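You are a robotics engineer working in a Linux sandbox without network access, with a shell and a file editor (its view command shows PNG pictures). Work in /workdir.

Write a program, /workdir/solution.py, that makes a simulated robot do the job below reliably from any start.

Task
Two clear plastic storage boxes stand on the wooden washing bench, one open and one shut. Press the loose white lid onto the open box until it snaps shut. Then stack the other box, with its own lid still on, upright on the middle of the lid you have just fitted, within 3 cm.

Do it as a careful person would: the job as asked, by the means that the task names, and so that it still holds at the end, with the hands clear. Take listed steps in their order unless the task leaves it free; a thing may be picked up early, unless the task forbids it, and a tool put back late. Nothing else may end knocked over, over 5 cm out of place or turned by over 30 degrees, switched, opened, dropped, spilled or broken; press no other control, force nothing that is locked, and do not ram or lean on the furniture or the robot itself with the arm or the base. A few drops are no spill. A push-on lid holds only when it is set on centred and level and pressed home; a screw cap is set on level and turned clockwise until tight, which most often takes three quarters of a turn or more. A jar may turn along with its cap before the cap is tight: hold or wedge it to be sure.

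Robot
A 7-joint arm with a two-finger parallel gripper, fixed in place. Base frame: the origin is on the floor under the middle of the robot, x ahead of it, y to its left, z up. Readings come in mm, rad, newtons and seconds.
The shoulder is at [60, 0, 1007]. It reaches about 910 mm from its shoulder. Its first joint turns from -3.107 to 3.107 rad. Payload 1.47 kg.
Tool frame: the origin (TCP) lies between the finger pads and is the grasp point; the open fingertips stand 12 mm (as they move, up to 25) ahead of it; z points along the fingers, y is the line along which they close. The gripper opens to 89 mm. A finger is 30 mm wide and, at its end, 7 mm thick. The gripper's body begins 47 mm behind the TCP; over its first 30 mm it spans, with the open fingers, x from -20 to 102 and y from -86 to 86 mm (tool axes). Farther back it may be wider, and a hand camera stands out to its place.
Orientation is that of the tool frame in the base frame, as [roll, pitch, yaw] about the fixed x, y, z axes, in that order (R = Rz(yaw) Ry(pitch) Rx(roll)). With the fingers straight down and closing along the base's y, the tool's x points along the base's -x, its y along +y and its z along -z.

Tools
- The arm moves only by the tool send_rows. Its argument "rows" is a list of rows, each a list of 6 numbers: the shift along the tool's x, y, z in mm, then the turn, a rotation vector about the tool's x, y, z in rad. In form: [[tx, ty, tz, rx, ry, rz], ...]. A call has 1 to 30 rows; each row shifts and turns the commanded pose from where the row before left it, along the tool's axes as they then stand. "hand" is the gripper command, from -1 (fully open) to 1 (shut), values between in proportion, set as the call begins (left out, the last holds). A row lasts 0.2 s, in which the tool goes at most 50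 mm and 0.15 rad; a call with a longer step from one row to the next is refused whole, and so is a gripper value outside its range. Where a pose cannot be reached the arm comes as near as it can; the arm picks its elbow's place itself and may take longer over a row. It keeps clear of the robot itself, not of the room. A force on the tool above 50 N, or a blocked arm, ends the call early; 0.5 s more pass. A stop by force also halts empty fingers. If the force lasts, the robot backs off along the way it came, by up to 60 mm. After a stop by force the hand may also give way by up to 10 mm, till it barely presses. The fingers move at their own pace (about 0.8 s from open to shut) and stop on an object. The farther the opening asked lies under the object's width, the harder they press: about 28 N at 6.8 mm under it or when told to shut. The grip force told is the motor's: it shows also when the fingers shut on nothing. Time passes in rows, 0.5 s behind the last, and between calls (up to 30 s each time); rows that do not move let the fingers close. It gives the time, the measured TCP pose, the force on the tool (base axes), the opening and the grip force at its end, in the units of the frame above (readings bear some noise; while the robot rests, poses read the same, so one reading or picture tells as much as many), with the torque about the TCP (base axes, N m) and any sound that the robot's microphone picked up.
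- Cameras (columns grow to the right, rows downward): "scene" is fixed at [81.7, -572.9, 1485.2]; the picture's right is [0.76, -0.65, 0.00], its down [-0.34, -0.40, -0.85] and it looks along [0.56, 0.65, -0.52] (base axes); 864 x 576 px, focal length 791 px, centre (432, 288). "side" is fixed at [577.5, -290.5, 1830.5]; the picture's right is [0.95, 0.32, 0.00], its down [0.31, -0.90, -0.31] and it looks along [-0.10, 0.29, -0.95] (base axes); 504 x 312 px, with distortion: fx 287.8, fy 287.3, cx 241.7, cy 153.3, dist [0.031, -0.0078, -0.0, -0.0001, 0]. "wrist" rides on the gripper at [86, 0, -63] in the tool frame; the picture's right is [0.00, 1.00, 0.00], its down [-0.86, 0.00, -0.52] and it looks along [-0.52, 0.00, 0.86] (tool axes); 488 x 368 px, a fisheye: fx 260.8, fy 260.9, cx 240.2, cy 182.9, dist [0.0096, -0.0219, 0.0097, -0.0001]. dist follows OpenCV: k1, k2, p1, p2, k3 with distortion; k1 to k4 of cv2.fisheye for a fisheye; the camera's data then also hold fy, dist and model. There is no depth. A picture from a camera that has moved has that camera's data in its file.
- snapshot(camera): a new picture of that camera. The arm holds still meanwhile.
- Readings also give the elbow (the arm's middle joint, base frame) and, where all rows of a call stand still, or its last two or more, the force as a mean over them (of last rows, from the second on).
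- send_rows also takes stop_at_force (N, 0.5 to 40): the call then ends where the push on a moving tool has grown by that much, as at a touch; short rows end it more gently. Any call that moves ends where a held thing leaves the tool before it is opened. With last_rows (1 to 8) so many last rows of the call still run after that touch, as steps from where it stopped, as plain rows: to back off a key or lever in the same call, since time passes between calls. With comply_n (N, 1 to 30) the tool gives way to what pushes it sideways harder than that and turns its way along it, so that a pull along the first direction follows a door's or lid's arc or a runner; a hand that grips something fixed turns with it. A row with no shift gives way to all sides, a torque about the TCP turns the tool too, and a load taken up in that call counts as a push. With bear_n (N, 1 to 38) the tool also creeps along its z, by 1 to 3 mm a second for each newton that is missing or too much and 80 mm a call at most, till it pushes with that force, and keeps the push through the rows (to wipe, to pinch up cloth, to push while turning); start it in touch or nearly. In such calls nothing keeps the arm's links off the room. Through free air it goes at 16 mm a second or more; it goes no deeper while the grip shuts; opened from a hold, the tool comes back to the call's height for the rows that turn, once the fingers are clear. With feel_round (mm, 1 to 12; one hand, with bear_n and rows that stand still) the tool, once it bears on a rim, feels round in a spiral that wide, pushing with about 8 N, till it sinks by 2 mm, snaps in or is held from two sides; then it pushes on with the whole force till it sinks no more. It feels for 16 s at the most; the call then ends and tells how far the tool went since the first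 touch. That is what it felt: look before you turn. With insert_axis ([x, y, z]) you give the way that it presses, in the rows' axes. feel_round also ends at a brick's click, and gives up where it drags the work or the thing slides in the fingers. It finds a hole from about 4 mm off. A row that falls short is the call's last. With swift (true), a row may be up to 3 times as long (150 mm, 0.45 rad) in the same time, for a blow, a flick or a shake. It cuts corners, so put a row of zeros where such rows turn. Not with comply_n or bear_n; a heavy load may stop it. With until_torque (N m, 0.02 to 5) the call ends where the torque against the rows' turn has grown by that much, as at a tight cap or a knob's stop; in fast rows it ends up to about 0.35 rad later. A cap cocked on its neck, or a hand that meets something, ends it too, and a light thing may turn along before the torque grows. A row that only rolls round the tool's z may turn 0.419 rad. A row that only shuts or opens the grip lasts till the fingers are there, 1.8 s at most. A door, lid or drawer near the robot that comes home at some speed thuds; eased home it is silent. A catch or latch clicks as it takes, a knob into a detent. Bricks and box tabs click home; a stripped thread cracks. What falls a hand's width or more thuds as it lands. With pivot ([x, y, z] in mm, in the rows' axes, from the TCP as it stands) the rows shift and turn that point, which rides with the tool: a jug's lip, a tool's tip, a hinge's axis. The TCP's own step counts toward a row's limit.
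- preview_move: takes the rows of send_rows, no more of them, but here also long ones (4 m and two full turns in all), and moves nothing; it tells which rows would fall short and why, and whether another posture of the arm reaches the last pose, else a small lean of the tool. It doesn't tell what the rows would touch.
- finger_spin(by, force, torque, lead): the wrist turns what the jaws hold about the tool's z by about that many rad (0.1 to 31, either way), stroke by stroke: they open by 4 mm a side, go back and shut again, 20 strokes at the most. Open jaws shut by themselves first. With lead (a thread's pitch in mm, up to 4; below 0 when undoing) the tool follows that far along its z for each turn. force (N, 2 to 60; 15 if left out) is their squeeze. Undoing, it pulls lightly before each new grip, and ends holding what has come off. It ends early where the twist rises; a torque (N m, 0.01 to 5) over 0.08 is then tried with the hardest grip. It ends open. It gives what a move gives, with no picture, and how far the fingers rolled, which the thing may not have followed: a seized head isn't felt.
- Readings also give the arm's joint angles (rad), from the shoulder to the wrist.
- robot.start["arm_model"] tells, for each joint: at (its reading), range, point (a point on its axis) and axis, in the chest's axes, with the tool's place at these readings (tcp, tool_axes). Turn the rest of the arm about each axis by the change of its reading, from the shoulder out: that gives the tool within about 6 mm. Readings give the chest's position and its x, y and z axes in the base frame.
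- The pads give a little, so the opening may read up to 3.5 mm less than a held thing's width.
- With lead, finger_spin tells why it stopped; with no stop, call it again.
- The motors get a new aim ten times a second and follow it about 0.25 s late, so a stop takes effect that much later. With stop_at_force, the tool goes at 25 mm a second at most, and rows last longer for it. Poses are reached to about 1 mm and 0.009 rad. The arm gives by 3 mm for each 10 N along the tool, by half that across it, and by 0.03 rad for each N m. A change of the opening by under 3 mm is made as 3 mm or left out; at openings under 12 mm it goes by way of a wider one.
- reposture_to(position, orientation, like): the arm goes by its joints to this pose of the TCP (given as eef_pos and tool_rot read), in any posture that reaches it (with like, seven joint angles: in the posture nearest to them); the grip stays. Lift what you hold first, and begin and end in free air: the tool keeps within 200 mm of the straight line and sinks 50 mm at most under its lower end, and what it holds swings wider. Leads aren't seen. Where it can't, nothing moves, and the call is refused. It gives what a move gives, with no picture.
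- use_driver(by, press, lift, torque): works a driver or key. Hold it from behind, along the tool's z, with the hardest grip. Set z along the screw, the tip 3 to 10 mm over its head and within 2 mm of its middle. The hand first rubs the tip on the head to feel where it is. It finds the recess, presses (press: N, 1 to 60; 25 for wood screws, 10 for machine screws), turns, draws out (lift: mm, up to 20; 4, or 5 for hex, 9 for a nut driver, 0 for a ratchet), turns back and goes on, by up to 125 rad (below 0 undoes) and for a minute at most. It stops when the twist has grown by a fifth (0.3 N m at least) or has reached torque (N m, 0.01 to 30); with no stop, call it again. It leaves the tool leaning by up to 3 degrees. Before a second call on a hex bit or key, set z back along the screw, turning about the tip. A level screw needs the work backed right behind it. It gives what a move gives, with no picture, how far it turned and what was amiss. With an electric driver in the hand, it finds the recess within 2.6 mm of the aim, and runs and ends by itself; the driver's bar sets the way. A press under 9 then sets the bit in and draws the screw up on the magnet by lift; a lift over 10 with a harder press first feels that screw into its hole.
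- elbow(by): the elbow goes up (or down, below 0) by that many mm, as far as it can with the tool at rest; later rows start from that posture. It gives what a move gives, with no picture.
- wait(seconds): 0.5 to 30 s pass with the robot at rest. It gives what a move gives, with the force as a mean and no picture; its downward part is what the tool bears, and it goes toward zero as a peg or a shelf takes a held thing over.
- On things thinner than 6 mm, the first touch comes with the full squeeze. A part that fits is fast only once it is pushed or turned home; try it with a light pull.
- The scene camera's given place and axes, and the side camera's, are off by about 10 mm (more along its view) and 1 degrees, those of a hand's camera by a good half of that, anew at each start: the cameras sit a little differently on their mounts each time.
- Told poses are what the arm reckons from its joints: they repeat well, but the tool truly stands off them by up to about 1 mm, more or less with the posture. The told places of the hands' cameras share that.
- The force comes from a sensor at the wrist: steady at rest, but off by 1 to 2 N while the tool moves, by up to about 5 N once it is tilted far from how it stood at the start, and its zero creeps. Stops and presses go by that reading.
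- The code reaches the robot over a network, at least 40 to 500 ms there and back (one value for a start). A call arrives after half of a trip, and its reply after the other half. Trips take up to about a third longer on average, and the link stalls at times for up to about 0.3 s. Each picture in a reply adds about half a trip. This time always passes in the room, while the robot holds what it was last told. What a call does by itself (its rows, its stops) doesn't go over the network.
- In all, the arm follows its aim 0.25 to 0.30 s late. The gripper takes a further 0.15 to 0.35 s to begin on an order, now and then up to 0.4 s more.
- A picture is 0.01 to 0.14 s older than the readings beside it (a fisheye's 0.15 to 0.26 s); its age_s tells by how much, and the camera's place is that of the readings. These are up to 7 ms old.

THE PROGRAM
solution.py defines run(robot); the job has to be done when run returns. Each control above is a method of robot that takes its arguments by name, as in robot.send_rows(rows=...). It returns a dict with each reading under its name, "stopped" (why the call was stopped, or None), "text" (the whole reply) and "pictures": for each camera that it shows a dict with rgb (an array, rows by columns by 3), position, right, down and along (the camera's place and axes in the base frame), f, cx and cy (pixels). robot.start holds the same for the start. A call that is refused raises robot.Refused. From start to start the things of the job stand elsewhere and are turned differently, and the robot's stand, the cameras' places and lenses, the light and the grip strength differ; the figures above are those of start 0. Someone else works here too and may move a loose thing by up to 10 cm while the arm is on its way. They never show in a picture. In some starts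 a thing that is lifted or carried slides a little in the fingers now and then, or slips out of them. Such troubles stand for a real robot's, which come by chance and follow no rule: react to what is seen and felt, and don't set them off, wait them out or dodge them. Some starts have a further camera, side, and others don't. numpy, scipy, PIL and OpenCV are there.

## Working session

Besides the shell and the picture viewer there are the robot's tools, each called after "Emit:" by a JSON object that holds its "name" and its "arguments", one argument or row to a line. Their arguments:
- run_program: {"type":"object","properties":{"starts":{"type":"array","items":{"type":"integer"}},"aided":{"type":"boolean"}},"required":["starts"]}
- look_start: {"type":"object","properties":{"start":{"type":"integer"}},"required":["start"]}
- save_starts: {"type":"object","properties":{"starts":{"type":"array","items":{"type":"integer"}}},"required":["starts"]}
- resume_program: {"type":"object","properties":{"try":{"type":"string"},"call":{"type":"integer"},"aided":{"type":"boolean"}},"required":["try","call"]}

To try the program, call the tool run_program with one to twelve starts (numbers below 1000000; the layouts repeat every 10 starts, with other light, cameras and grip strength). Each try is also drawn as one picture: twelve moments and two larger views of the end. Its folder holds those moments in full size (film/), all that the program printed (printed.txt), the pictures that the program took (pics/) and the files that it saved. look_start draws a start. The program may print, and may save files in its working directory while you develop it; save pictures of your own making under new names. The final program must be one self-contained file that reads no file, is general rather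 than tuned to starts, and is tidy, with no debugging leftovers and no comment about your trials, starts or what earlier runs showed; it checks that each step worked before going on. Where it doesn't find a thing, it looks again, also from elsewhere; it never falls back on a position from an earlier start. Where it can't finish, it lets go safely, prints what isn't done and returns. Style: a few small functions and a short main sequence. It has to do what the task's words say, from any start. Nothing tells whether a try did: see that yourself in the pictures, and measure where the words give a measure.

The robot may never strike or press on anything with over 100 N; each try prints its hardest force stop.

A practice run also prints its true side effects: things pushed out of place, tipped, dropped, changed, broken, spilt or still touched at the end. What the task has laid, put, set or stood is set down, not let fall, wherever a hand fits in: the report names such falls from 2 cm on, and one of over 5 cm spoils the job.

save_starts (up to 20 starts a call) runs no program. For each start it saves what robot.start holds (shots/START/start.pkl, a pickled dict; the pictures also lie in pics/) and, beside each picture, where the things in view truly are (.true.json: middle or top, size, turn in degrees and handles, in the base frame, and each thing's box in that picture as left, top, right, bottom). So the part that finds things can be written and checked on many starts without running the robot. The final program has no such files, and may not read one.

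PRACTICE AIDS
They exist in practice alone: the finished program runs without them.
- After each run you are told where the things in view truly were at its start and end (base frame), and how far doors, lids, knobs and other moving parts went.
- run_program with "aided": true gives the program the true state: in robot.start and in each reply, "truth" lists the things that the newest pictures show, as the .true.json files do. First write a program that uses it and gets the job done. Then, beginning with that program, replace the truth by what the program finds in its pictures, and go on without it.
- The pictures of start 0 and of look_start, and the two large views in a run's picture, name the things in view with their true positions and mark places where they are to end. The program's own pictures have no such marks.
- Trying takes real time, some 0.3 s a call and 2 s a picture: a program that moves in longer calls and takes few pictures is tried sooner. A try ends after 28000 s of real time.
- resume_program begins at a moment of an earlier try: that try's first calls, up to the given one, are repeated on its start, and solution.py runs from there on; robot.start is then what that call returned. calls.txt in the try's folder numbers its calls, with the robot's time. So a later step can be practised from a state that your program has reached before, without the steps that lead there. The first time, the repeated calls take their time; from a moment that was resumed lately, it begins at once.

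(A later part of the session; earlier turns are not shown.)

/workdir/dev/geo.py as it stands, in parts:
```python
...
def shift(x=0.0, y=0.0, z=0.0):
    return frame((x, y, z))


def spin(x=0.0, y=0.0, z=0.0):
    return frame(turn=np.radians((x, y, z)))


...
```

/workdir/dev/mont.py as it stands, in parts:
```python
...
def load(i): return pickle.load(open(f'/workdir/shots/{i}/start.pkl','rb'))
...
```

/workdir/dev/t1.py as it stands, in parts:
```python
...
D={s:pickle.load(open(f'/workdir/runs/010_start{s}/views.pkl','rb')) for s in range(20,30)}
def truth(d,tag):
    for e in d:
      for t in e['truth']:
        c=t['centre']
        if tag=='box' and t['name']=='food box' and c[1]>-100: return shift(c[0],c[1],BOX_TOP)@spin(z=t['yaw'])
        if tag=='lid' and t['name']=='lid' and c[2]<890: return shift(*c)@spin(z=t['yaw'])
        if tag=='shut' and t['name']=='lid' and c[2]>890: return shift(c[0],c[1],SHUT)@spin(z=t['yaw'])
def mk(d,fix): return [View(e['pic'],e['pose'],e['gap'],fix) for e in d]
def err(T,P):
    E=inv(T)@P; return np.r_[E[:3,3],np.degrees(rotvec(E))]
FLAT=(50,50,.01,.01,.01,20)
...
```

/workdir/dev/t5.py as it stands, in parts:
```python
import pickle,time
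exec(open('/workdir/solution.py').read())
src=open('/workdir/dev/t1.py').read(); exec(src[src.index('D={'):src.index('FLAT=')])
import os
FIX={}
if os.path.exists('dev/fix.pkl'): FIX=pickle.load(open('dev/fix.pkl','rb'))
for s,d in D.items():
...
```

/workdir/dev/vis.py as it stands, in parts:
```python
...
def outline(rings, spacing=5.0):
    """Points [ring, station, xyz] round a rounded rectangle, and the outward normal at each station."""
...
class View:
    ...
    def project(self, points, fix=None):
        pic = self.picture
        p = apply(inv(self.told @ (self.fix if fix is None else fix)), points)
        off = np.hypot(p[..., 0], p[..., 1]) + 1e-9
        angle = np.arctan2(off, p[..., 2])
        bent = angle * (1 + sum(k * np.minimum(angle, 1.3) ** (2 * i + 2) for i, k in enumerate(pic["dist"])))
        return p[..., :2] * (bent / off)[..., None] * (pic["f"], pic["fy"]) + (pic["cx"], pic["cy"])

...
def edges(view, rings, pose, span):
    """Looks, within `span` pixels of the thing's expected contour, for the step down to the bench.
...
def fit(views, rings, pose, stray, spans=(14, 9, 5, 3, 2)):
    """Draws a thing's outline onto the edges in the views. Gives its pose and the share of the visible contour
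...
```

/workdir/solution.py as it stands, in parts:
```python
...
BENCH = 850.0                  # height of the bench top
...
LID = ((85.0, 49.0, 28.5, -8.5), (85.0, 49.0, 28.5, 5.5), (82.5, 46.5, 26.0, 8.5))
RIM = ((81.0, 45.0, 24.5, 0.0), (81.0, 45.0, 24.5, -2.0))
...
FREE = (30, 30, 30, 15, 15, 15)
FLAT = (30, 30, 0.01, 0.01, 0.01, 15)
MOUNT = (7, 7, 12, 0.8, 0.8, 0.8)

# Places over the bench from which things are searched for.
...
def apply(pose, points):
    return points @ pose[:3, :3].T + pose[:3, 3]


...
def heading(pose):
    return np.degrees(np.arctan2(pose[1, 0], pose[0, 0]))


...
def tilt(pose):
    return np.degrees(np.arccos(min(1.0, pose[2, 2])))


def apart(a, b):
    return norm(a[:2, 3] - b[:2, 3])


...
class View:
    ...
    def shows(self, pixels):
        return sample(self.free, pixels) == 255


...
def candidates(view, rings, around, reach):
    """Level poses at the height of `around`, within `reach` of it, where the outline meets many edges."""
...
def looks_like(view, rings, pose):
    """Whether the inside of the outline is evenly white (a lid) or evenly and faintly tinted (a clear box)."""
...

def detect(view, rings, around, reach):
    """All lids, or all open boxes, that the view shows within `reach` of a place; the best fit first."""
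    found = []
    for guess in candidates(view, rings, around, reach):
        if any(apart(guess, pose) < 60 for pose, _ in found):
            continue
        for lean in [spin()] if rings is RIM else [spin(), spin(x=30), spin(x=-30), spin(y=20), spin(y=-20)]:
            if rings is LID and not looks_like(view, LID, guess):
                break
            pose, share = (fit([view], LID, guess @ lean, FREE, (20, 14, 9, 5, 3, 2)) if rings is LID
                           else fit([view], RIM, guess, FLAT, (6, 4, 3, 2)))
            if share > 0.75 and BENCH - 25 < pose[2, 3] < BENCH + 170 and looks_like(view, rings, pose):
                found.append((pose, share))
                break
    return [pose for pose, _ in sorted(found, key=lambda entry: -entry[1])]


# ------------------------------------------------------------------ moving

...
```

```bash
cd /workdir && cat dev/vis.py | head -120; cat > dev/t6.py <<'EOF'
import pickle,time
exec(open('/workdir/solution.py').read())
src=open('/workdir/dev/t1.py').read(); exec(src[src.index('D={'):src.index('FLAT=')])
FIX=pickle.load(open('dev/fix.pkl','rb'))
ims=[]
for s,i in((20,3),(22,5),(25,5),(29,5)):
    d=D[s]; v=mk(d[i:i+1],FIX[s])[0]; T=truth(d[i:],'box')
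    P,q=fit([v],RIM,T,FLAT,(6,4,3,2))
    P2,q2=fit([v],RIM,T,FREE,(6,4,3,2))
    print(s,err(T,P),q,err(T,P2),q2)
    im=cv2.resize(v.picture['rgb'][...,::-1],None,fx=2,fy=2,interpolation=cv2.INTER_CUBIC)
    pts,pix,out,n=edges(v,RIM,P,4)
    for p in v.project(apply(P,outline(RIM)[0][0])): cv2.circle(im,tuple(np.int32(p*2+.5)),1,(0,255,0),-1)
    for p in pix: cv2.circle(im,tuple(np.int32(p*2+.5)),1,(0,0,255),-1)
    ims.append(im[60:600,100:900])
cv2.imwrite('dev/o.png',np.vstack([np.hstack(ims[:2]),np.hstack(ims[2:])]))
EOF
python3 dev/t6.py
```

```text
# ---------------------------------------------------------------- seeing

def camera_pose(picture):
    pose = shift(*picture["position"])
    axes = np.column_stack([picture[k] for k in ("right", "down", "along")])
    pose[:3, :3] = Rotation.from_matrix(axes).as_matrix()
    return pose


def outline(rings, spacing=5.0):
    """Points [ring, station, xyz] round a rounded rectangle, and the outward normal at each station."""
    a, b, r, _ = rings[0]
    along = np.linspace(-1, 1, int(2 * (a - r) / spacing) + 2)[1:-1]
    across = np.linspace(-1, 1, int(2 * (b - r) / spacing) + 2)[1:-1]
    arc = np.linspace(0, np.pi / 2, int(1.57 * r / spacing) + 2)
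    half = ([(1, v, 0) for v in across] + [(1, 1, t) for t in arc]
            + [(-u, 1, np.pi / 2) for u in along] + [(-1, 1, np.pi / 2 + t) for t in arc])
    u, v, t = np.array(half + [(-u, -v, t + np.pi) for u, v, t in half]).T
    points = [np.column_stack([u * (a - r) + r * np.cos(t), v * (b - r) + r * np.sin(t), 0 * t + z])
              for a, b, r, z in rings]
    return np.array(points), np.column_stack([np.cos(t), np.sin(t), 0 * t])


def sample(image, pixels):
    flat = pixels.reshape(len(pixels), -1, 2).astype(np.float32)
    return cv2.remap(image, flat, None, cv2.INTER_LINEAR).reshape(pixels.shape[:-1] + image.shape[2:])


class View:
    """A picture of the wrist camera. `fix` is the camera's true place, seen from its told place."""

    def __init__(self, picture, tool, gap, fix):
        self.picture, self.tool, self.told, self.fix = picture, tool, camera_pose(picture), fix
        self.rgb = picture["rgb"].astype(np.float32)
        self.log = np.log(self.rgb + 12)
        self.blueness = self.log[..., 2] - 0.7 * self.log[..., 0]
        rows, cols = np.indices(self.blueness.shape)
        self.free = (np.hypot(cols - picture["cx"], rows - picture["cy"]) < 1.02 * picture["f"]).astype(np.uint8)
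        self.free[[0, -1]] = self.free[:, [0, -1]] = 0
        for levels in (((25, gap / 2 + 7), (-22, gap / 2 + 20)), ((-22, gap / 2 + 20), (-47, 75))):
            self.hide(apply(tool, np.array([(x, s * y, z) for z, y in levels for x in (-16, 16) for s in (-1, 1)])),
                      20 if np.allclose(fix, np.eye(4)) else 6)

    def hide(self, points, margin):
        hull = cv2.convexHull(np.int32(self.project(points).reshape(-1, 2)))
        cv2.fillConvexPoly(self.free, hull, 0)
        cv2.polylines(self.free, [hull], True, 0, 2 * margin)

    def project(self, points, fix=None):
        pic = self.picture
        p = apply(inv(self.told @ (self.fix if fix is None else fix)), points)
        off = np.hypot(p[..., 0], p[..., 1]) + 1e-9
        angle = np.arctan2(off, p[..., 2])
        bent = angle * (1 + sum(k * np.minimum(angle, 1.3) ** (2 * i + 2) for i, k in enumerate(pic["dist"])))
        return p[..., :2] * (bent / off)[..., None] * (pic["f"], pic["fy"]) + (pic["cx"], pic["cy"])

    def shows(self, pixels):
        return sample(self.free * np.uint8(255), pixels) == 255


def edges(view, rings, pose, span):
    """Looks, within `span` pixels of the thing's expected contour, for the step down to the bench.

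    Gives the contour's points (thing's frame), the pixels found, their normals, and how many were in view."""
    points, normals = outline(rings)
    pixels = view.project(apply(pose, points))
    tangent = view.project(apply(pose, points[0] + np.cross((0, 0, 1), normals))) - pixels[0]
    tangent /= norm(tangent, axis=1, keepdims=True)
    out = np.column_stack([-tangent[:, 1], tangent[:, 0]])
    outermost = (pixels * out).sum(2).argmax(0), np.arange(len(out))
    points, pixels = points[outermost], pixels[outermost]
    steps = np.arange(-span - 1.5, span + 2, 0.5)
    grid = (pixels[:, None, None] + steps[:, None, None] * out[:, None, None]
            + np.arange(-2, 3)[:, None] * tangent[:, None, None])
    image = np.sqrt(view.rgb[..., 2]) / 10 if rings is LID else view.blueness
    profile = sample(image, grid).mean(2)
    drop = profile[:, :-4] - profile[:, 4:]
    steps, seen = steps[2:-2], view.shows(grid).all((1, 2))
    best = (drop * (1 - 0.3 * (steps / span) ** 2))[:, 1:-1].argmax(1) + 1
    before, peak, after = (drop[np.arange(len(drop)), best + k] for k in (-1, 0, 1))
    found = steps[best] + np.clip(0.25 * (after - before) / np.maximum(2 * peak - before - after, 1e-6), -0.5, 0.5)
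    good = seen & (peak > 0.04)
    return points[good], (pixels + found[:, None] * out)[good], out[good], seen.sum()


def solve(views, found, pose, stray, blur):
    """The pose that best explains the edges found. `stray` tells how far (mm, degrees) each freedom may plausibly
    be off; six more entries free the camera's place on the hand. Gives the pose, the fix and the misses."""
    scale = np.array(stray) * np.resize([1, 1, 1] + [np.pi / 180] * 3, len(stray))

    def unpack(x):
        d = x * scale
        return pose @ frame(d[:3], d[3:6]), frame(d[6:9], d[9:]) if len(d) > 6 else None

    def misses(x):
        moved, fix = unpack(x)
        return np.concatenate([((view.project(apply(moved, points), fix) - pixels) * out).sum(1)
                               for view, (points, pixels, out, _) in zip(views, found)])

    def cost(x):
        m = misses(x) / blur
        return np.r_[blur * np.sign(m) * np.sqrt(np.log1p(m * m)), x]

    x = least_squares(cost, np.zeros(len(scale)), x_scale="jac", max_nfev=15).x
    return (*unpack(x), misses(x))


def fit(views, rings, pose, stray, spans=(14, 9, 5, 3, 2)):
    """Draws a thing's outline onto the edges in the views. Gives its pose and the share of the visible contour
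    that lies on an edge."""
    for span in spans:
        found = [edges(view, rings, pose, span) for view in views]
        pose, _, misses = solve(views, found, pose, stray, span / 5)
    return pose, (abs(misses) < 1.0).sum() / max(sum(f[3] for f in found), 20 * len(views))


def patches(view, z, around, reach, count):
    """Lid-sized patches on the plane at height z that are greyer than the wood round them, best first."""
20 [-0.3  0.1 -0.  -0.   0.   1.1] 0.5747126436781609 [-1.4  0.6 -3.2  0.4 -0.2  0.2] 0.9885057471264368
22 [ 0.7  0.1 -0.   0.   0.  -1.3] 0.5111111111111111 [-0.  -0.4 -3.  -0.   0.2 -0.4] 0.9888888888888889
25 [ 0.2  0.  -0.   0.   0.  -0.4] 0.4791666666666667 [ 1.1 -0.  -2.6  0.1 -0.1 -0.4] 0.9791666666666666
29 [-0.1  0.9 -0.  -0.  -0.   0.2] 0.4583333333333333 [ 0.9  0.9 -2.6 -1.   0.   0.1] 0.9895833333333334
```

View /workdir/dev/o.png

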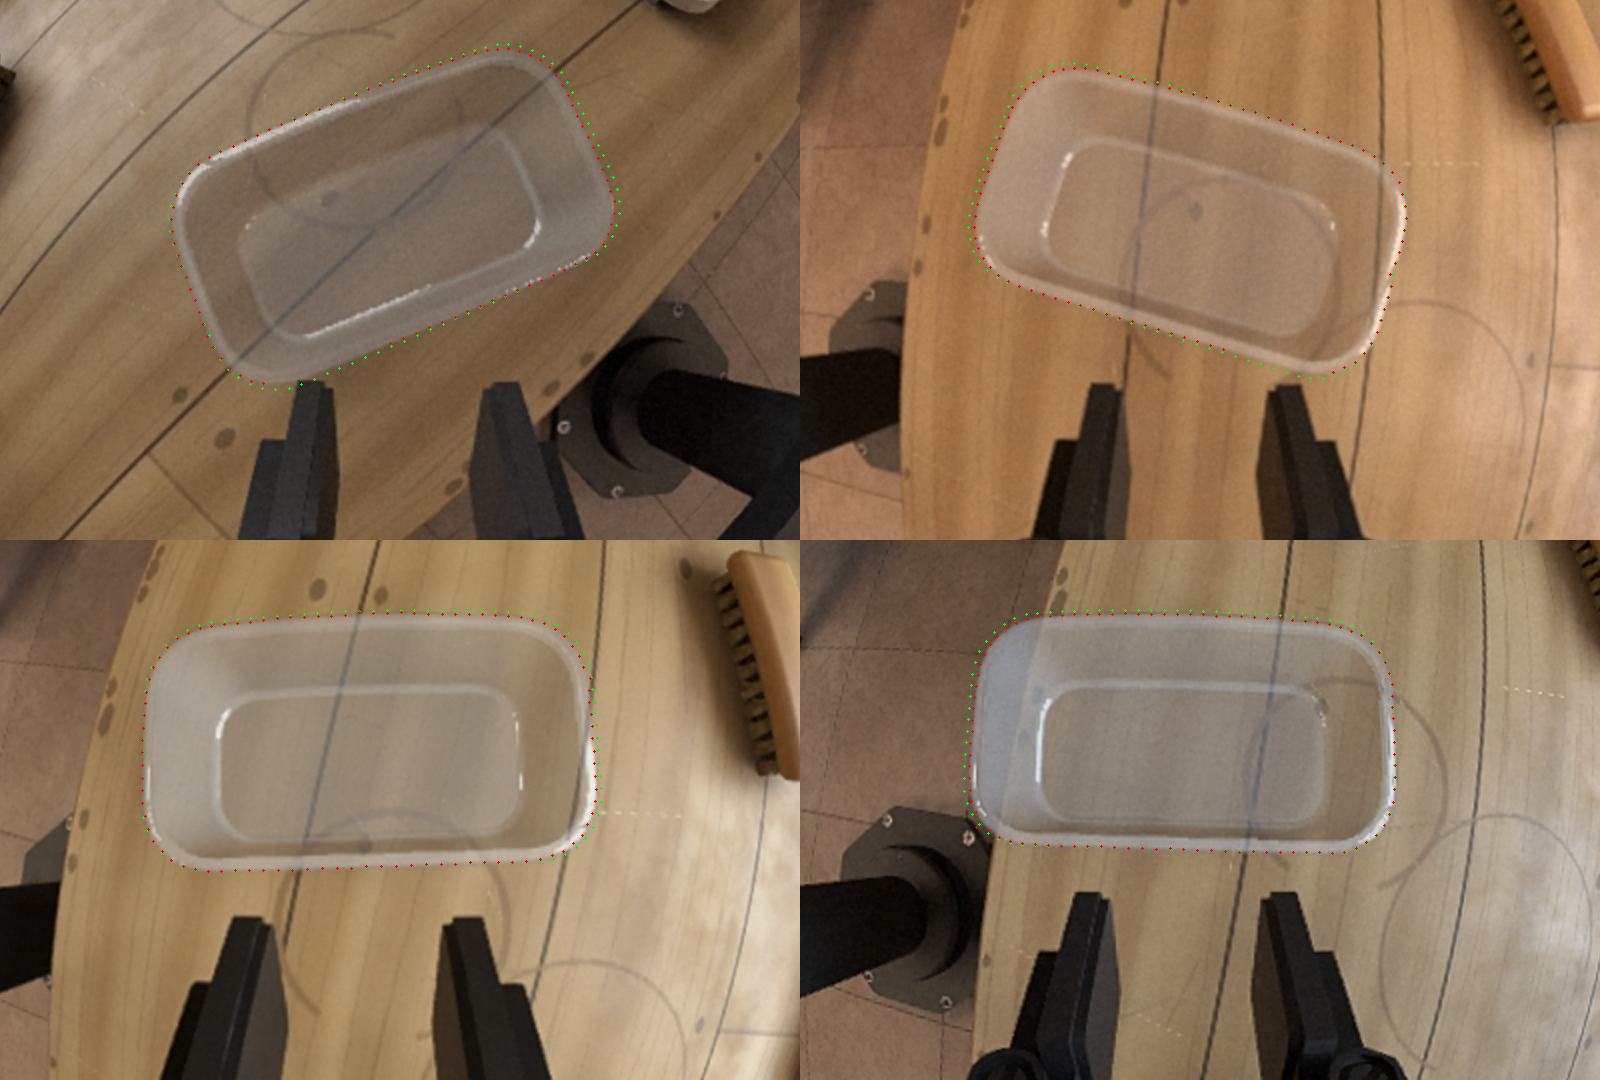

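```bash
cd /workdir && cat > dev/t7.py <<'EOF'
import pickle,time
exec(open('/workdir/solution.py').read())
src=open('/workdir/dev/t1.py').read(); exec(src[src.index('D={'):src.index('FLAT=')])
FIX=pickle.load(open('dev/fix.pkl','rb'))
np.set_printoptions(precision=2)
for s,d in D.items():
    V=mk(d[3:6]+d[1:2],FIX[s]); T=truth(d[3:],'box')
    F=[];Ps=[]
    P,q=fit(V,RIM,T,FREE,(6,4,3))
    F=[edges(v,RIM,P,4) for v in V]
    def res(x):
        a,b,r=x[:3]; Pp=T@shift(x[3],x[4],x[5])@spin(z=x[6]); o=[]
        for v,(pts,pix,out,n) in zip(V,F):
            u=np.clip(pts[:,0]/(81-24.5),-1,1); w=np.clip(pts[:,1]/(45-24.5),-1,1)
            c=np.c_[u*(81-24.5),w*(45-24.5)]; nrm=(pts[:,:2]-c)/24.5
            q=np.c_[np.c_[u*(a-r),w*(b-r)]+r*nrm,pts[:,2]]
            o.append(((v.project(apply(Pp,q))-pix)*out).sum(1))
        return np.concatenate(o)
    r=least_squares(res,[81,45,24.5,0,0,0,0],loss='soft_l1',f_scale=.3)
    print(s,r.x,np.median(abs(r.fun)).round(2),round(q,2),err(T,P)[:3])
EOF
python3 dev/t7.py; grep -n "RIM\b" dev/geo.py | head
```

```text
20 [81.67 45.53 25.98 -1.35  0.73 -4.64  0.25] 0.4 0.81 [-1.35  0.49 -3.33]
21 [80.48 44.69 26.16  0.76 -0.78 -1.16  0.24] 0.31 0.86 [ 0.48 -0.8  -2.97]
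22 [80.99 44.88 25.99 -0.02 -0.55 -2.58 -0.35] 0.23 0.97 [-0.37 -0.67 -3.03]
23 [81.86 45.6  26.38 -0.24 -1.93 -4.96 -0.35] 0.38 0.84 [ 0.29 -2.03 -3.41]
24 [79.91 44.64 25.4   0.38 -0.84 -0.12 -0.18] 0.56 0.69 [-0.09 -0.5  -2.08]
25 [81.3  45.05 25.8   1.05 -0.22 -2.98 -0.22] 0.31 0.91 [ 0.69 -0.2  -2.87]
26 [81.56 45.31 26.48 -0.71 -0.68 -3.51  1.02] 0.28 0.81 [-0.12 -0.59 -2.77]
27 [80.84 45.19 25.44  0.08 -0.17 -2.42  0.26] 0.21 0.96 [-0.04 -0.3  -2.64]
28 [81.05 45.29 26.07  0.64 -0.09 -2.75 -0.42] 0.24 0.99 [ 0.8  -0.11 -2.59]
29 [80.7  44.54 25.53  0.58  0.42 -1.41  0.06] 0.26 0.92 [ 0.9   0.78 -2.44]
13:RIM = ((81.0, 45.0, 24.5, 0.0), (81.0, 45.0, 24.5, -2.0))
```

```bash
cd /workdir && python3 - <<'EOF'
s=open('solution.py').read()
s=s.replace("RIM = ((81.0, 45.0, 24.5, 0.0), (81.0, 45.0, 24.5, -2.0))","RIM = ((81.0, 45.0, 26.0, -2.7), (81.0, 45.0, 26.0, -4.7))")
s=s.replace("FLAT = (30, 30, 0.01, 0.01, 0.01, 15)\n","FLAT = (30, 30, 0.01, 0.01, 0.01, 15)\nUPRIGHT = (30, 30, 1, 0.01, 0.01, 15)\n")
s=s.replace("else fit([view], RIM, guess, FLAT, (6, 4, 3, 2)))","else fit([view], RIM, guess, UPRIGHT, (8, 5, 3, 2)))")
open('solution.py','w').write(s)
EOF
python3 dev/t4.py
```

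```text
20 4 1.0 [-7.1  0.5  8.  -0.   0.3 -0.2] ls lsb l b b b l l l s s s 8
21 3 0.98 [ 0.8  6.3 -1.1  0.1 -1.2  0.1] l b lb b lb b ll l l s s s 7
22 4 1.0 [-2.5 -0.1  1.6  0.  -0.3 -0.2] ls lsb lb b b b l l l s s s 7
23 4 0.99 [ 1.5 -0.2  6.6  0.2  0.2  0.2] sl s lb b b b l l l s s s 7
24 3 0.99 [-4.  -2.5  5.1 -0.8 -0.5  0.1] l ls l b b b ll l l s s s 8
25 4 0.9 [ 2.6  4.2 18.1  0.1  0.9  0.2] sl - l b b b l l l s s s 7
26 3 1.0 [ 0.4 -0.4 -3.3 -0.2  0.5  0. ] sl ls lb b b b l!?True[475.2  69.  942.6] l l!?True[ 466.  -117.6  912.8] s s s 8
27 4 0.99 [  0.8 -11.6   1.1  -0.2   0.8   0.3] ls lsb lb b b b l l l s s s 8
28 4 0.99 [ 1.1  0.3 -9.8  0.   0.4  0.4] ls lb b b b b l l l s s s 7
29 3 1.0 [-0.3  5.8  5.7 -0.4 -0.3 -0. ] l sl l b b b l l l s s s 7
```

```bash
cd /workdir && cat > dev/t6.py <<'EOF'
import pickle,time
exec(open('/workdir/solution.py').read())
src=open('/workdir/dev/t1.py').read(); exec(src[src.index('D={'):src.index('FLAT=')])
FIX=pickle.load(open('dev/fix.pkl','rb'))
ims=[]
for s,i in((21,6),(26,6),(26,8),(25,1),(24,2),(25,2),(29,2),(21,0),(26,0)):
    d=D[s]; v=mk(d[i:i+1],FIX[s])[0]
    c=shift(*d[i]['pic']['position'])
    im=v.picture['rgb'][...,::-1].copy(); im[v.free==0]//=2
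    for rg,z in((LID,890),(RIM,911)):
      for P in detect(v,rg,shift(c[0,3],c[1,3],z),300 if i<3 else 130):
        print(s,i,rg is LID,P[:3,3],round(tilt(P)),round(heading(P)))
        for p in v.project(apply(P,outline(rg)[0][0])): cv2.circle(im,tuple(np.int32(p+.5)),1,(0,255,0) if rg is LID else (255,0,0),-1)
    ims.append(im)
cv2.imwrite('dev/o.png',np.vstack([np.hstack(ims[k:k+3]) for k in (0,3,6)]))
EOF
python3 dev/t6.py
```

```text
21 6 True [559.4 -30.8 863.8] 4 91
21 6 True [558.5 -26.4 864.6] 9 90
26 6 True [611.1 -30.4 863.6] 4 91
26 6 True [475.2  69.  942.6] 39 173
26 8 True [610.9 -29.7 863.5] 3 90
26 8 True [ 466.  -117.6  912.8] 42 3
24 2 True [605.3 -34.6 865.3] 7 89
25 2 True [558.2 -35.1 863.9] 7 89
29 2 True [610.2  16.  862.7] 6 90
21 0 True [557.2 -26.7 866.6] 1 91
26 0 True [ 580.8 -270.3  905.9] 5 90
26 0 True [608.4 -28.  863.4] 1 91
```

View /workdir/dev/o.png

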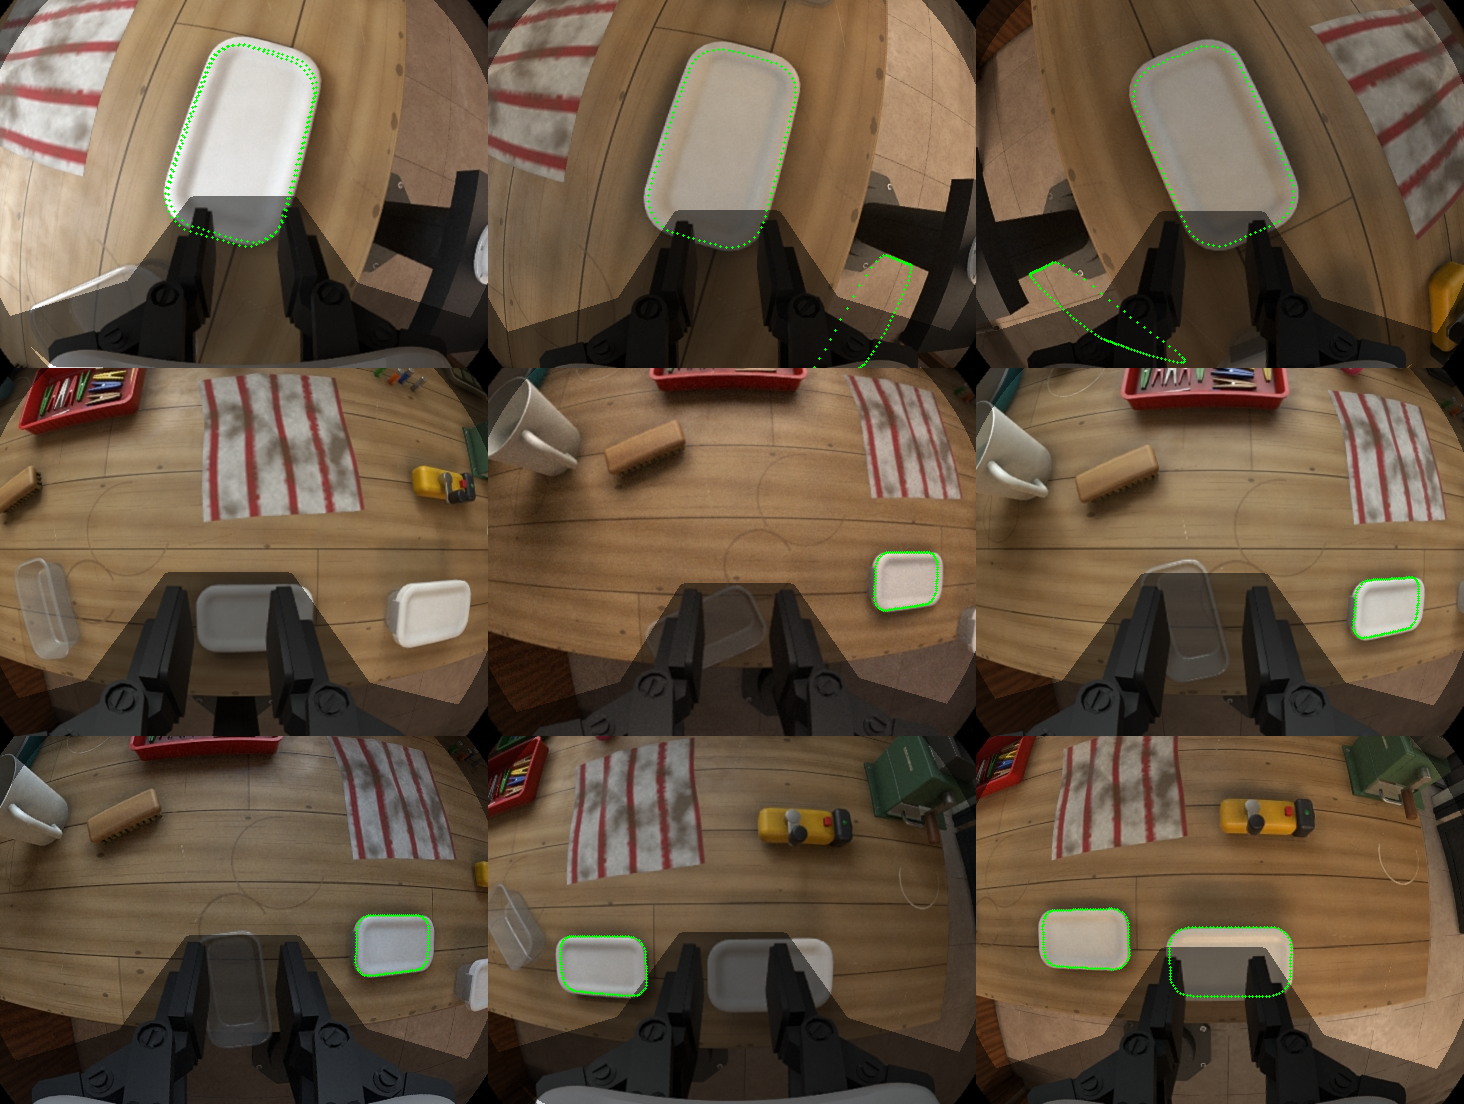

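```bash
cd /workdir && python3 - <<'EOF'
s=open('solution.py').read()
old=s[s.index("def detect("):s.index("# ------------------------------------------------------------------ moving")]
new='''def confirm(view, rings, guess):
    """Fits a candidate; gives its pose and the share of the contour that fits, which is 0 if it is something else."""
    if rings is RIM:
        fits = [fit([view], RIM, guess, UPRIGHT, (8, 5, 3, 2))]
    else:
        leans = spin(), spin(x=30), spin(x=-30), spin(y=20), spin(y=-20)
        fits = (fit([view], LID, guess @ lean, FREE, (20, 14, 9, 5, 3, 2))
                for lean in leans if looks_like(view, LID, guess))
    for pose, share in fits:
        in_view = view.shows(view.project(apply(pose, outline(rings)[0][0]))).mean()
        if share > 0.75 and in_view > 0.6 and -25 < pose[2, 3] - BENCH < 170 and looks_like(view, rings, pose):
            return pose, share
    return guess, 0


def detect(view, rings, around, reach):
    """All lids, or all open boxes, that the view shows within `reach` of a place; the best fit first."""
    found = []
    for guess in candidates(view, rings, around, reach):
        if all(apart(guess, pose) > 60 for pose, _ in found):
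            pose, share = confirm(view, rings, guess)
            if share and all(apart(pose, other) > 30 for other, _ in found):
                found.append((pose, share))
    return [pose for pose, _ in sorted(found, key=lambda entry: -entry[1])]


'''
s=s.replace(old,new)
open('solution.py','w').write(s)
EOF
python3 dev/t4.py
```

```text
20 4 1.0 [-7.1  0.5  8.  -0.   0.3 -0.2] ls sb l b b b l l l s s s 10
21 3 0.98 [ 0.8  6.3 -1.1  0.1 -1.2  0.1] l b lb b lb b l l l s s s 8
22 4 1.0 [-2.5 -0.1  1.6  0.  -0.3 -0.2] ls sb l b b b l l l s s s 8
23 3 0.99 [ 1.5 -1.   6.5  0.   0.3 -0.1] sl s l b b b l l l s s s 9
24 3 0.99 [-4.  -2.5  5.1 -0.8 -0.5  0.1] l s l b b b l l l s s s 9
25 3 0.99 [ 2.7  4.2 18.1  0.1  0.9  0. ] l - l b b b l l l s s s 9
26 3 1.0 [ 0.4 -0.4 -3.3 -0.2  0.5  0. ] l s l b b b l l l s s s 9
27 4 0.96 [  0.6 -14.2   0.8  -0.9   0.8   0.6] ls lsb lb b b b l l l s s s 10
28 3 0.99 [ 1.3  0.9 -9.7  0.2  0.4  0. ] ls lb b b b b l l l s s s 8
29 3 1.0 [-0.3  5.8  5.7 -0.4 -0.3 -0. ] l s l b b b l l l s s s 9
```

Emit:
{"name": "run_program", "arguments": {
  "starts": [0,1],
  "aided": true
}}

```text
start 0: the program ran to its end; ended at 535 s after 373 calls; force stops 0; side effects: none; picture: runs/011_start0/film.png
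truly, at the start (base frame, mm): food box middle [588.0, 264.0, 880.0], turned -111.0 degrees; food box middle [649.0, -270.0, 880.0], turned -90.0 degrees; lid middle [610.0, -30.0, 863.0], turned -90.0 degrees; lid middle [649.0, -270.0, 909.0], turned -90.0 degrees
truly, at the end (base frame, mm): 
truly, parts that move: torch crank turns from 0 (shut) to 360 (open) degrees: 0 at the start, 0 to 0 on the way, 0 at the end; torch switch slides from 0 (shut) to 8 (open) mm: 0 at the start, 0 to 0 on the way, 0 at the end; soap flaker crank turns from 0 (shut) to 360 (open) degrees: 0 at the start, 0 to 0 on the way, 0 at the end; peg jaw turns from 0 (shut) to 20 (open) degrees: -0 at the start, -0 to -0 on the way, -0 at the end; peg jaw turns from 0 (shut) to 20 (open) degrees: -0 at the start, -0 to -0 on the way, -0 at the end; stain spray trigger turns from 0 (shut) to 18 (open) degrees: -0 at the start, -0 to -0 on the way, -0 at the end; peg jaw turns from 0 (shut) to 20 (open) degrees: -0 at the start, -0 to -0 on the way, -0 at the end; peg jaw turns from 0 (shut) to 20 (open) degrees: -0 at the start, -0 to -0 on the way, -0 at the end
P -0.3 12.0 27.7
close_box: the load slipped out of the fingers
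64s setback  ('l', 603, 22, 863, -108, 3)
72s box [588.8 263.9 911.6  68.8   0. ] ('f', 588, 264, 880, -111, 0)
76s found lid [604.4  22.3 863.7  71.7   3.3] ('l', 603, 22, 863, -108, 3)
80s pick [604.2  22.2 863.6  71.8   3.4] 0.82 ('l', 603, 22, 863, -108, 3)
GRIP -0.3 12.0 27.9
HELD [-0.  -2.1 -3.8] [-2.7  0.5 -0. ] 0.71
93s peek [588.4 264.5 911.6  68.6   0. ] 1.0 [ 0.4  0.5 -0. ] -0.16 ('f', 588, 264, 880, -111, 0) ('l', 618, 253, 965, -111, 25)
101s hooked  ('f', 588, 264, 880, -111, 0) ('l', 592, 263, 918, -111, 2)
109s seated? [595.9 258.1 915.5  69.9   9.1] ('f', 588, 264, 880, -111, 0) ('l', 597, 261, 915, -111, 10)
close_box: the lid is not seated
109s setback  ('f', 588, 264, 880, -111, 0) ('l', 597, 261, 915, -111, 10)
115s seated? [596.3 259.8 916.   68.9   7.1] ('f', 588, 264, 880, -111, 0) ('l', 597, 261, 915, -111, 10)
130s found lid [598.2 261.3 915.3  68.2  10.5] ('f', 588, 264, 880, -111, 0) ('l', 597, 261, 915, -111, 10)
135s pick [598.  261.1 915.1  68.3  10.4] 0.89 ('f', 588, 264, 880, -111, 0) ('l', 597, 261, 915, -111, 10)
GRIP -0.3 12.0 27.9
close_box: the load slipped out of the fingers
142s setback  ('f', 588, 264, 880, -111, 0) ('l', 602, 258, 915, -111, 11)
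148s seated? [603.7 258.  914.8  68.2  13.1] ('f', 588, 264, 880, -111, 0) ('l', 602, 258, 915, -111, 11)
close_box: a lid was not found
246s setback  ('f', 649, -270, 880, -90, 0) ('l', 649, -270, 909, -90, 0)
286s seated? [603.2 258.3 914.2  68.   13.4] ('f', 588, 264, 880, -111, 0) ('l', 602, 258, 915, -111, 11)
322s found lid [603.2 257.8 914.   68.   13.8] ('f', 588, 264, 880, -111, 0) ('l', 602, 258, 915, -111, 11)
327s pick [603.  257.9 914.2  68.3  11.9] 0.89 ('f', 588, 264, 880, -111, 0) ('l', 602, 258, 915, -111, 11)
GRIP -0.5 12.0 27.8
close_box: the load slipped out of the fingers
336s setback  ('f', 588, 264, 880, -111, 0) ('l', 688, 215, 901, -106, 106)
432s seated? [731.7 199.8 862.   72.5   0.3]
436s box [589.1 263.8 911.5  68.5   0. ]
448s found lid [732.  201.7 860.3  72.7   0.8]
close_box: the rim was not where it was seen
455s setback 
462s box [589.3 263.8 911.7  68.5   0. ]
507s found lid [731.7 199.8 861.9  72.5   0.2]
close_box: the rim was not where it was seen
513s setback 
520s box [589.2 263.9 911.5  68.5   0. ]
523s found lid [732.5 202.  860.1  72.6   0.4]
close_box: the rim was not where it was seen
530s setback 
Not done: the lid is not snapped on, and the boxes are not stacked.

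start 1: the program ran to its end; ended at 394 s after 243 calls; force stops 0; side effects: none; picture: runs/011_start1/film.png
truly, at the start (base frame, mm): food box middle [627.0, 160.0, 880.0], turned -137.0 degrees; food box middle [560.0, -302.0, 880.0], turned -90.0 degrees; lid middle [560.0, -30.0, 863.0], turned -90.0 degrees
truly, at the end (base frame, mm): food box middle [627.0, 155.0, 880.0], turned -138.0 degrees; food box middle [560.0, -302.0, 880.0], turned -90.0 degrees; lid middle [565.0, -31.0, 863.0], turned -92.0 degrees; lid middle [560.0, -302.0, 909.0], turned -90.0 degrees
truly, parts that move: torch crank turns from 0 (shut) to 360 (open) degrees: 0 at the start, 0 to 0 on the way, 0 at the end; torch switch slides from 0 (shut) to 8 (open) mm: 0 at the start, 0 to 0 on the way, 0 at the end; soap flaker crank turns from 0 (shut) to 360 (open) degrees: 0 at the start, 0 to 0 on the way, 0 at the end; stain spray trigger turns from 0 (shut) to 18 (open) degrees: -0 at the start, -0 to -0 on the way, -0 at the end; peg jaw turns from 0 (shut) to 20 (open) degrees: -0 at the start, -0 to -0 on the way, -0 at the end; peg jaw turns from 0 (shut) to 20 (open) degrees: -0 at the start, -0 to -0 on the way, -0 at the end; peg jaw turns from 0 (shut) to 20 (open) degrees: -0 at the start, -0 to -0 on the way, -0 at the end; peg jaw turns from 0 (shut) to 20 (open) degrees: -0 at the start, -0 to -0 on the way, -0 at the end
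30, 153, 919, -135, 8)
219s seated? [630.8 155.1 915.5  44.2   9.4] ('f', 626, 158, 880, -137, 0) ('l', 630, 154, 916, -135, 9)
close_box: the lid is not seated
219s setback  ('f', 626, 158, 880, -137, 0) ('l', 630, 154, 916, -135, 9)
225s seated? [630.9 155.  915.5  44.3   9.6] ('f', 626, 158, 880, -137, 0) ('l', 630, 154, 916, -135, 9)
228s found lid [631.  155.2 915.5  44.3   9.6] ('f', 626, 158, 880, -137, 0) ('l', 630, 154, 916, -135, 9)
232s pick [630.7 154.9 915.4  44.4   9.4] 0.86 ('f', 626, 158, 880, -137, 0) ('l', 630, 154, 916, -135, 9)
GRIP -0.5 12.1 28.0
HELD [-0.4  0.3 -5.3] [-10.1   1.9  -2.2] 0.74
close_box: the load has slid in the fingers
244s setback  ('f', 627, 156, 880, -137, 0) ('l', 646, 135, 966, -137, 26)
SET 1.0
265s box [627.  157.2 911.8  42.2   0. ] ('f', 627, 156, 880, -137, 0) ('l', 564, -31, 863, -91, 3)
269s found lid [564.1 -30.1 863.5  88.3   3. ] ('l', 564, -31, 863, -91, 3)
275s pick [564.  -30.6 863.3  88.5   3.4] 0.89 ('l', 564, -31, 863, -91, 3)
GRIP -0.0 12.1 28.3
HELD [-0.4  0.5 -5.2] [-7.2  2.  -2.2] 0.71
288s peek [626.5 157.7 911.8  42.3   0. ] 0.98 [-0.   0.8 -0. ] 0.09 ('f', 627, 156, 880, -137, 0) ('l', 648, 133, 966, -138, 25)
297s hooked  ('f', 627, 156, 881, -137, 1) ('l', 631, 152, 921, -136, 6)
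305s seated? [630.6 154.2 915.4  44.    9.5] ('f', 627, 156, 880, -137, 0) ('l', 630, 153, 916, -135, 9)
close_box: the lid is not seated
305s setback  ('f', 627, 156, 880, -137, 0) ('l', 630, 153, 916, -135, 9)
311s seated? [630.5 154.3 915.5  44.1   9.4] ('f', 627, 156, 880, -137, 0) ('l', 630, 153, 916, -135, 9)
314s found lid [630.5 154.4 915.7  44.    9.4] ('f', 627, 156, 880, -137, 0) ('l', 630, 153, 916, -135, 9)
318s pick [630.2 154.3 915.6  44.2   8.9] 0.86 ('f', 627, 156, 880, -137, 0) ('l', 630, 153, 916, -135, 9)
GRIP -0.2 12.1 27.8
HELD [-0.3  0.3 -4.9] [-9.   2.3 -1.7] 0.74
close_box: the load has slid in the fingers
330s setback  ('f', 627, 155, 880, -138, 0) ('l', 647, 133, 966, -138, 26)
SET 1.1
352s box [627.2 155.3 911.7  41.7   0. ] ('f', 627, 155, 880, -138, 0) ('l', 564, -32, 863, -91, 3)
356s found lid [564.5 -30.9 863.7  88.    3.4] ('l', 564, -32, 863, -91, 3)
362s pick [564.4 -30.8 863.2  88.1   3.3] 0.85 ('l', 564, -32, 863, -91, 3)
GRIP -0.4 12.1 27.7
HELD [ 0.3  0.5 -6.5] [-8.9  2.  -2. ] 0.76
close_box: the load has slid in the fingers
375s setback  ('f', 627, 155, 880, -138, 0) ('l', 648, 131, 964, -138, 24)
SET 1.3
Not done: the lid is not snapped on, and the boxes are not stacked.
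```

```bash
cd /workdir; head -30 runs/011_start0/printed.txt; echo; head -40 runs/011_start1/printed.txt; ls runs/011_start0/pics | head -30; head -70 runs/011_start0/calls.txt | cut -c1-200
```

```text
CAL [ 3.9 -3.2  4.2] [-0.5  0.4  0.2] 0.976878612716763
46s box [588.9 263.7 911.7  68.8   0. ] ('f', 588, 264, 880, -111, 0)
50s found lid [610.7 -30.4 863.8  89.5   3.5] ('l', 610, -30, 863, -90, 3)
55s pick [610.5 -30.3 863.5  89.7   3.3] 0.82 ('l', 610, -30, 863, -90, 3)
GRIP -0.3 12.0 27.7
close_box: the load slipped out of the fingers
64s setback  ('l', 603, 22, 863, -108, 3)
72s box [588.8 263.9 911.6  68.8   0. ] ('f', 588, 264, 880, -111, 0)
76s found lid [604.4  22.3 863.7  71.7   3.3] ('l', 603, 22, 863, -108, 3)
80s pick [604.2  22.2 863.6  71.8   3.4] 0.82 ('l', 603, 22, 863, -108, 3)
GRIP -0.3 12.0 27.9
HELD [-0.  -2.1 -3.8] [-2.7  0.5 -0. ] 0.71
93s peek [588.4 264.5 911.6  68.6   0. ] 1.0 [ 0.4  0.5 -0. ] -0.16 ('f', 588, 264, 880, -111, 0) ('l', 618, 253, 965, -111, 25)
101s hooked  ('f', 588, 264, 880, -111, 0) ('l', 592, 263, 918, -111, 2)
109s seated? [595.9 258.1 915.5  69.9   9.1] ('f', 588, 264, 880, -111, 0) ('l', 597, 261, 915, -111, 10)
close_box: the lid is not seated
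109s setback  ('f', 588, 264, 880, -111, 0) ('l', 597, 261, 915, -111, 10)
115s seated? [596.3 259.8 916.   68.9   7.1] ('f', 588, 264, 880, -111, 0) ('l', 597, 261, 915, -111, 10)
130s found lid [598.2 261.3 915.3  68.2  10.5] ('f', 588, 264, 880, -111, 0) ('l', 597, 261, 915, -111, 10)
135s pick [598.  261.1 915.1  68.3  10.4] 0.89 ('f', 588, 264, 880, -111, 0) ('l', 597, 261, 915, -111, 10)
GRIP -0.3 12.0 27.9
close_box: the load slipped out of the fingers
142s setback  ('f', 588, 264, 880, -111, 0) ('l', 602, 258, 915, -111, 11)
148s seated? [603.7 258.  914.8  68.2  13.1] ('f', 588, 264, 880, -111, 0) ('l', 602, 258, 915, -111, 11)
close_box: a lid was not found
246s setback  ('f', 649, -270, 880, -90, 0) ('l', 649, -270, 909, -90, 0)
286s seated? [603.2 258.3 914.2  68.   13.4] ('f', 588, 264, 880, -111, 0) ('l', 602, 258, 915, -111, 11)
322s found lid [603.2 257.8 914.   68.   13.8] ('f', 588, 264, 880, -111, 0) ('l', 602, 258, 915, -111, 11)
327s pick [603.  257.9 914.2  68.3  11.9] 0.89 ('f', 588, 264, 880, -111, 0) ('l', 602, 258, 915, -111, 11)
GRIP -0.5 12.0 27.8

CAL [-3.5 -4.7  3.7] [-0.4  0.4  0.1] 0.9795918367346939
49s box [627.  160.9 912.   42.3   0. ] ('f', 627, 160, 880, -137, 0) ('l', 560, -30, 863, -90, 3)
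53s found lid [560.6 -29.4 863.5  89.5   3.2] ('l', 560, -30, 863, -90, 3)
59s pick [560.5 -29.6 863.2  89.6   3.3] 0.94 ('l', 560, -30, 863, -90, 3)
GRIP -0.6 12.1 28.0
HELD [ 0.7  0.6 -6.7] [-9.6  1.5 -1.8] 0.79
close_box: the load has slid in the fingers
72s setback  ('f', 627, 160, 880, -137, 0) ('l', 648, 137, 964, -137, 24)
SET 1.1
94s box [627.2 160.8 911.8  42.4   0. ] ('f', 627, 160, 880, -137, 0) ('l', 561, -30, 863, -90, 3)
98s found lid [561.5 -28.3 863.5  89.4   3.1] ('l', 561, -30, 863, -90, 3)
104s pick [561.3 -28.8 863.2  89.6   3.6] 0.9 ('l', 561, -30, 863, -90, 3)
GRIP -0.5 12.1 27.7
HELD [-0.3  0.5 -5.8] [-8.5  2.  -1.8] 0.74
close_box: the load has slid in the fingers
117s setback  ('f', 627, 160, 880, -137, 0) ('l', 648, 136, 966, -138, 25)
SET 0.9
139s box [626.9 161.  911.9  42.3   0. ] ('f', 627, 160, 880, -137, 0) ('l', 562, -31, 863, -91, 3)
143s found lid [562.4 -29.9 863.6  88.8   3.1] ('l', 562, -31, 863, -91, 3)
148s pick [562.3 -29.7 863.3  88.9   3.1] 0.85 ('l', 562, -31, 863, -91, 3)
GRIP -0.4 12.1 28.3
HELD [-1.3  0.8 -5.5] [-7.   2.3 -2.5] 0.74
162s peek [626.4 161.6 911.9  42.5   0. ] 0.95 [-0.   0.8 -0. ] 0.24 ('f', 627, 160, 880, -137, 0) ('l', 647, 136, 964, -137, 24)
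171s hooked  ('f', 627, 160, 881, -137, 0) ('l', 630, 155, 919, -135, 8)
178s seated? [630.4 157.1 915.6  44.4   9.4] ('f', 626, 159, 880, -137, 0) ('l', 630, 156, 916, -135, 9)
close_box: the lid is not seated
178s setback  ('f', 626, 159, 880, -137, 0) ('l', 630, 156, 916, -135, 9)
184s seated? [630.8 157.1 915.5  44.5   9.5] ('f', 626, 159, 880, -137, 0) ('l', 630, 156, 916, -135, 9)
187s found lid [630.6 157.1 915.4  44.5   9.6] ('f', 626, 159, 880, -137, 0) ('l', 630, 156, 916, -135, 9)
191s pick [630.5 157.4 914.7  44.5   7.5] 0.85 ('f', 626, 159, 880, -137, 0) ('l', 630, 156, 916, -135, 9)
GRIP -2.0 12.1 27.5
HELD [-1.1  0.6 -5.7] [-6.8  2.1 -2.4] 0.74
203s peek [626.4 159.8 911.9  42.4   0. ] 1.0 [-1.2 -1.4 -0. ] -0.1 ('f', 627, 158, 880, -137, 0) ('l', 647, 137, 964, -137, 24)
211s hooked  ('f', 627, 158, 881, -137, 0) ('l', 630, 153, 919, -135, 8)
219s seated? [630.8 155.1 915.5  44.2   9.4] ('f', 626, 158, 880, -137, 0) ('l', 630, 154, 916, -135, 9)
close_box: the lid is not seated
219s setback  ('f', 626, 158, 880, -137, 0) ('l', 630, 154, 916, -135, 9)
225s seated? [630.9 155.  915.5  44.3   9.6] ('f', 626, 158, 880, -137, 0) ('l', 630, 154, 916, -135, 9)
228s found lid [631.  155.2 915.5  44.3   9.6] ('f', 626, 158, 880, -137, 0) ('l', 630, 154, 916, -135, 9)
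232s pick [630.7 154.9 915.4  44.4   9.4] 0.86 ('f', 626, 158, 880, -137, 0) ('l', 630, 154, 916, -135, 9)
000_scene.json
000_scene.png
000_side.json
000_side.png
000_wrist.json
000_wrist.png
005_wrist.json
005_wrist.png
008_wrist.json
008_wrist.png
012_wrist.json
012_wrist.png
016_wrist.json
016_wrist.png
020_wrist.json
020_wrist.png
025_wrist.json
025_wrist.png
029_wrist.json
029_wrist.png
033_wrist.json
033_wrist.png
036_wrist.json
036_wrist.png
040_wrist.json
040_wrist.png
043_wrist.json
043_wrist.png
047_wrist.json
047_wrist.png
1 3.5 s reposture_to
2 5.1 s send_rows
3 6.0 s send_rows
4 6.1 s snapshot
5 8.5 s send_rows
6 9.4 s send_rows
7 9.6 s snapshot
8 11.6 s send_rows
9 12.4 s send_rows
10 12.6 s snapshot
11 16.6 s send_rows
12 17.4 s send_rows
13 17.6 s snapshot
14 22.2 s send_rows
15 23.1 s send_rows
16 23.2 s snapshot
17 24.6 s send_rows
18 28.9 s send_rows
19 29.7 s send_rows
20 29.9 s snapshot
21 34.0 s send_rows
22 34.8 s send_rows
23 35.1 s snapshot
24 38.3 s send_rows
25 39.2 s send_rows
26 39.4 s snapshot
27 42.7 s send_rows
28 43.6 s send_rows
29 43.7 s snapshot
30 45.2 s send_rows
31 46.1 s send_rows
32 46.3 s snapshot
33 49.1 s send_rows
34 50.0 s send_rows
35 50.1 s snapshot
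36 54.5 s send_rows
37 55.4 s send_rows
38 55.6 s snapshot
39 57.0 s send_rows
40 59.6 s send_rows
41 61.1 s send_rows
42 62.3 s send_rows
43 63.9 s send_rows
44 65.4 s send_rows
45 66.7 s send_rows
46 68.0 s send_rows
47 71.0 s send_rows
48 71.9 s send_rows
49 72.0 s snapshot
50 74.8 s send_rows
51 75.6 s send_rows
52 75.8 s snapshot
53 79.6 s send_rows
54 80.5 s send_rows
55 80.7 s snapshot
56 82.1 s send_rows
57 84.9 s send_rows
58 86.4 s send_rows
59 87.6 s send_rows
60 88.9 s send_rows
61 91.8 s send_rows
62 92.7 s send_rows
63 92.8 s snapshot
64 94.5 s send_rows
65 96.4 s send_rows
66 100.8 s send_rows
67 102.8 s send_rows
68 104.0 s send_rows
69 105.1 s send_rows
70 108.0 s send_rows
```

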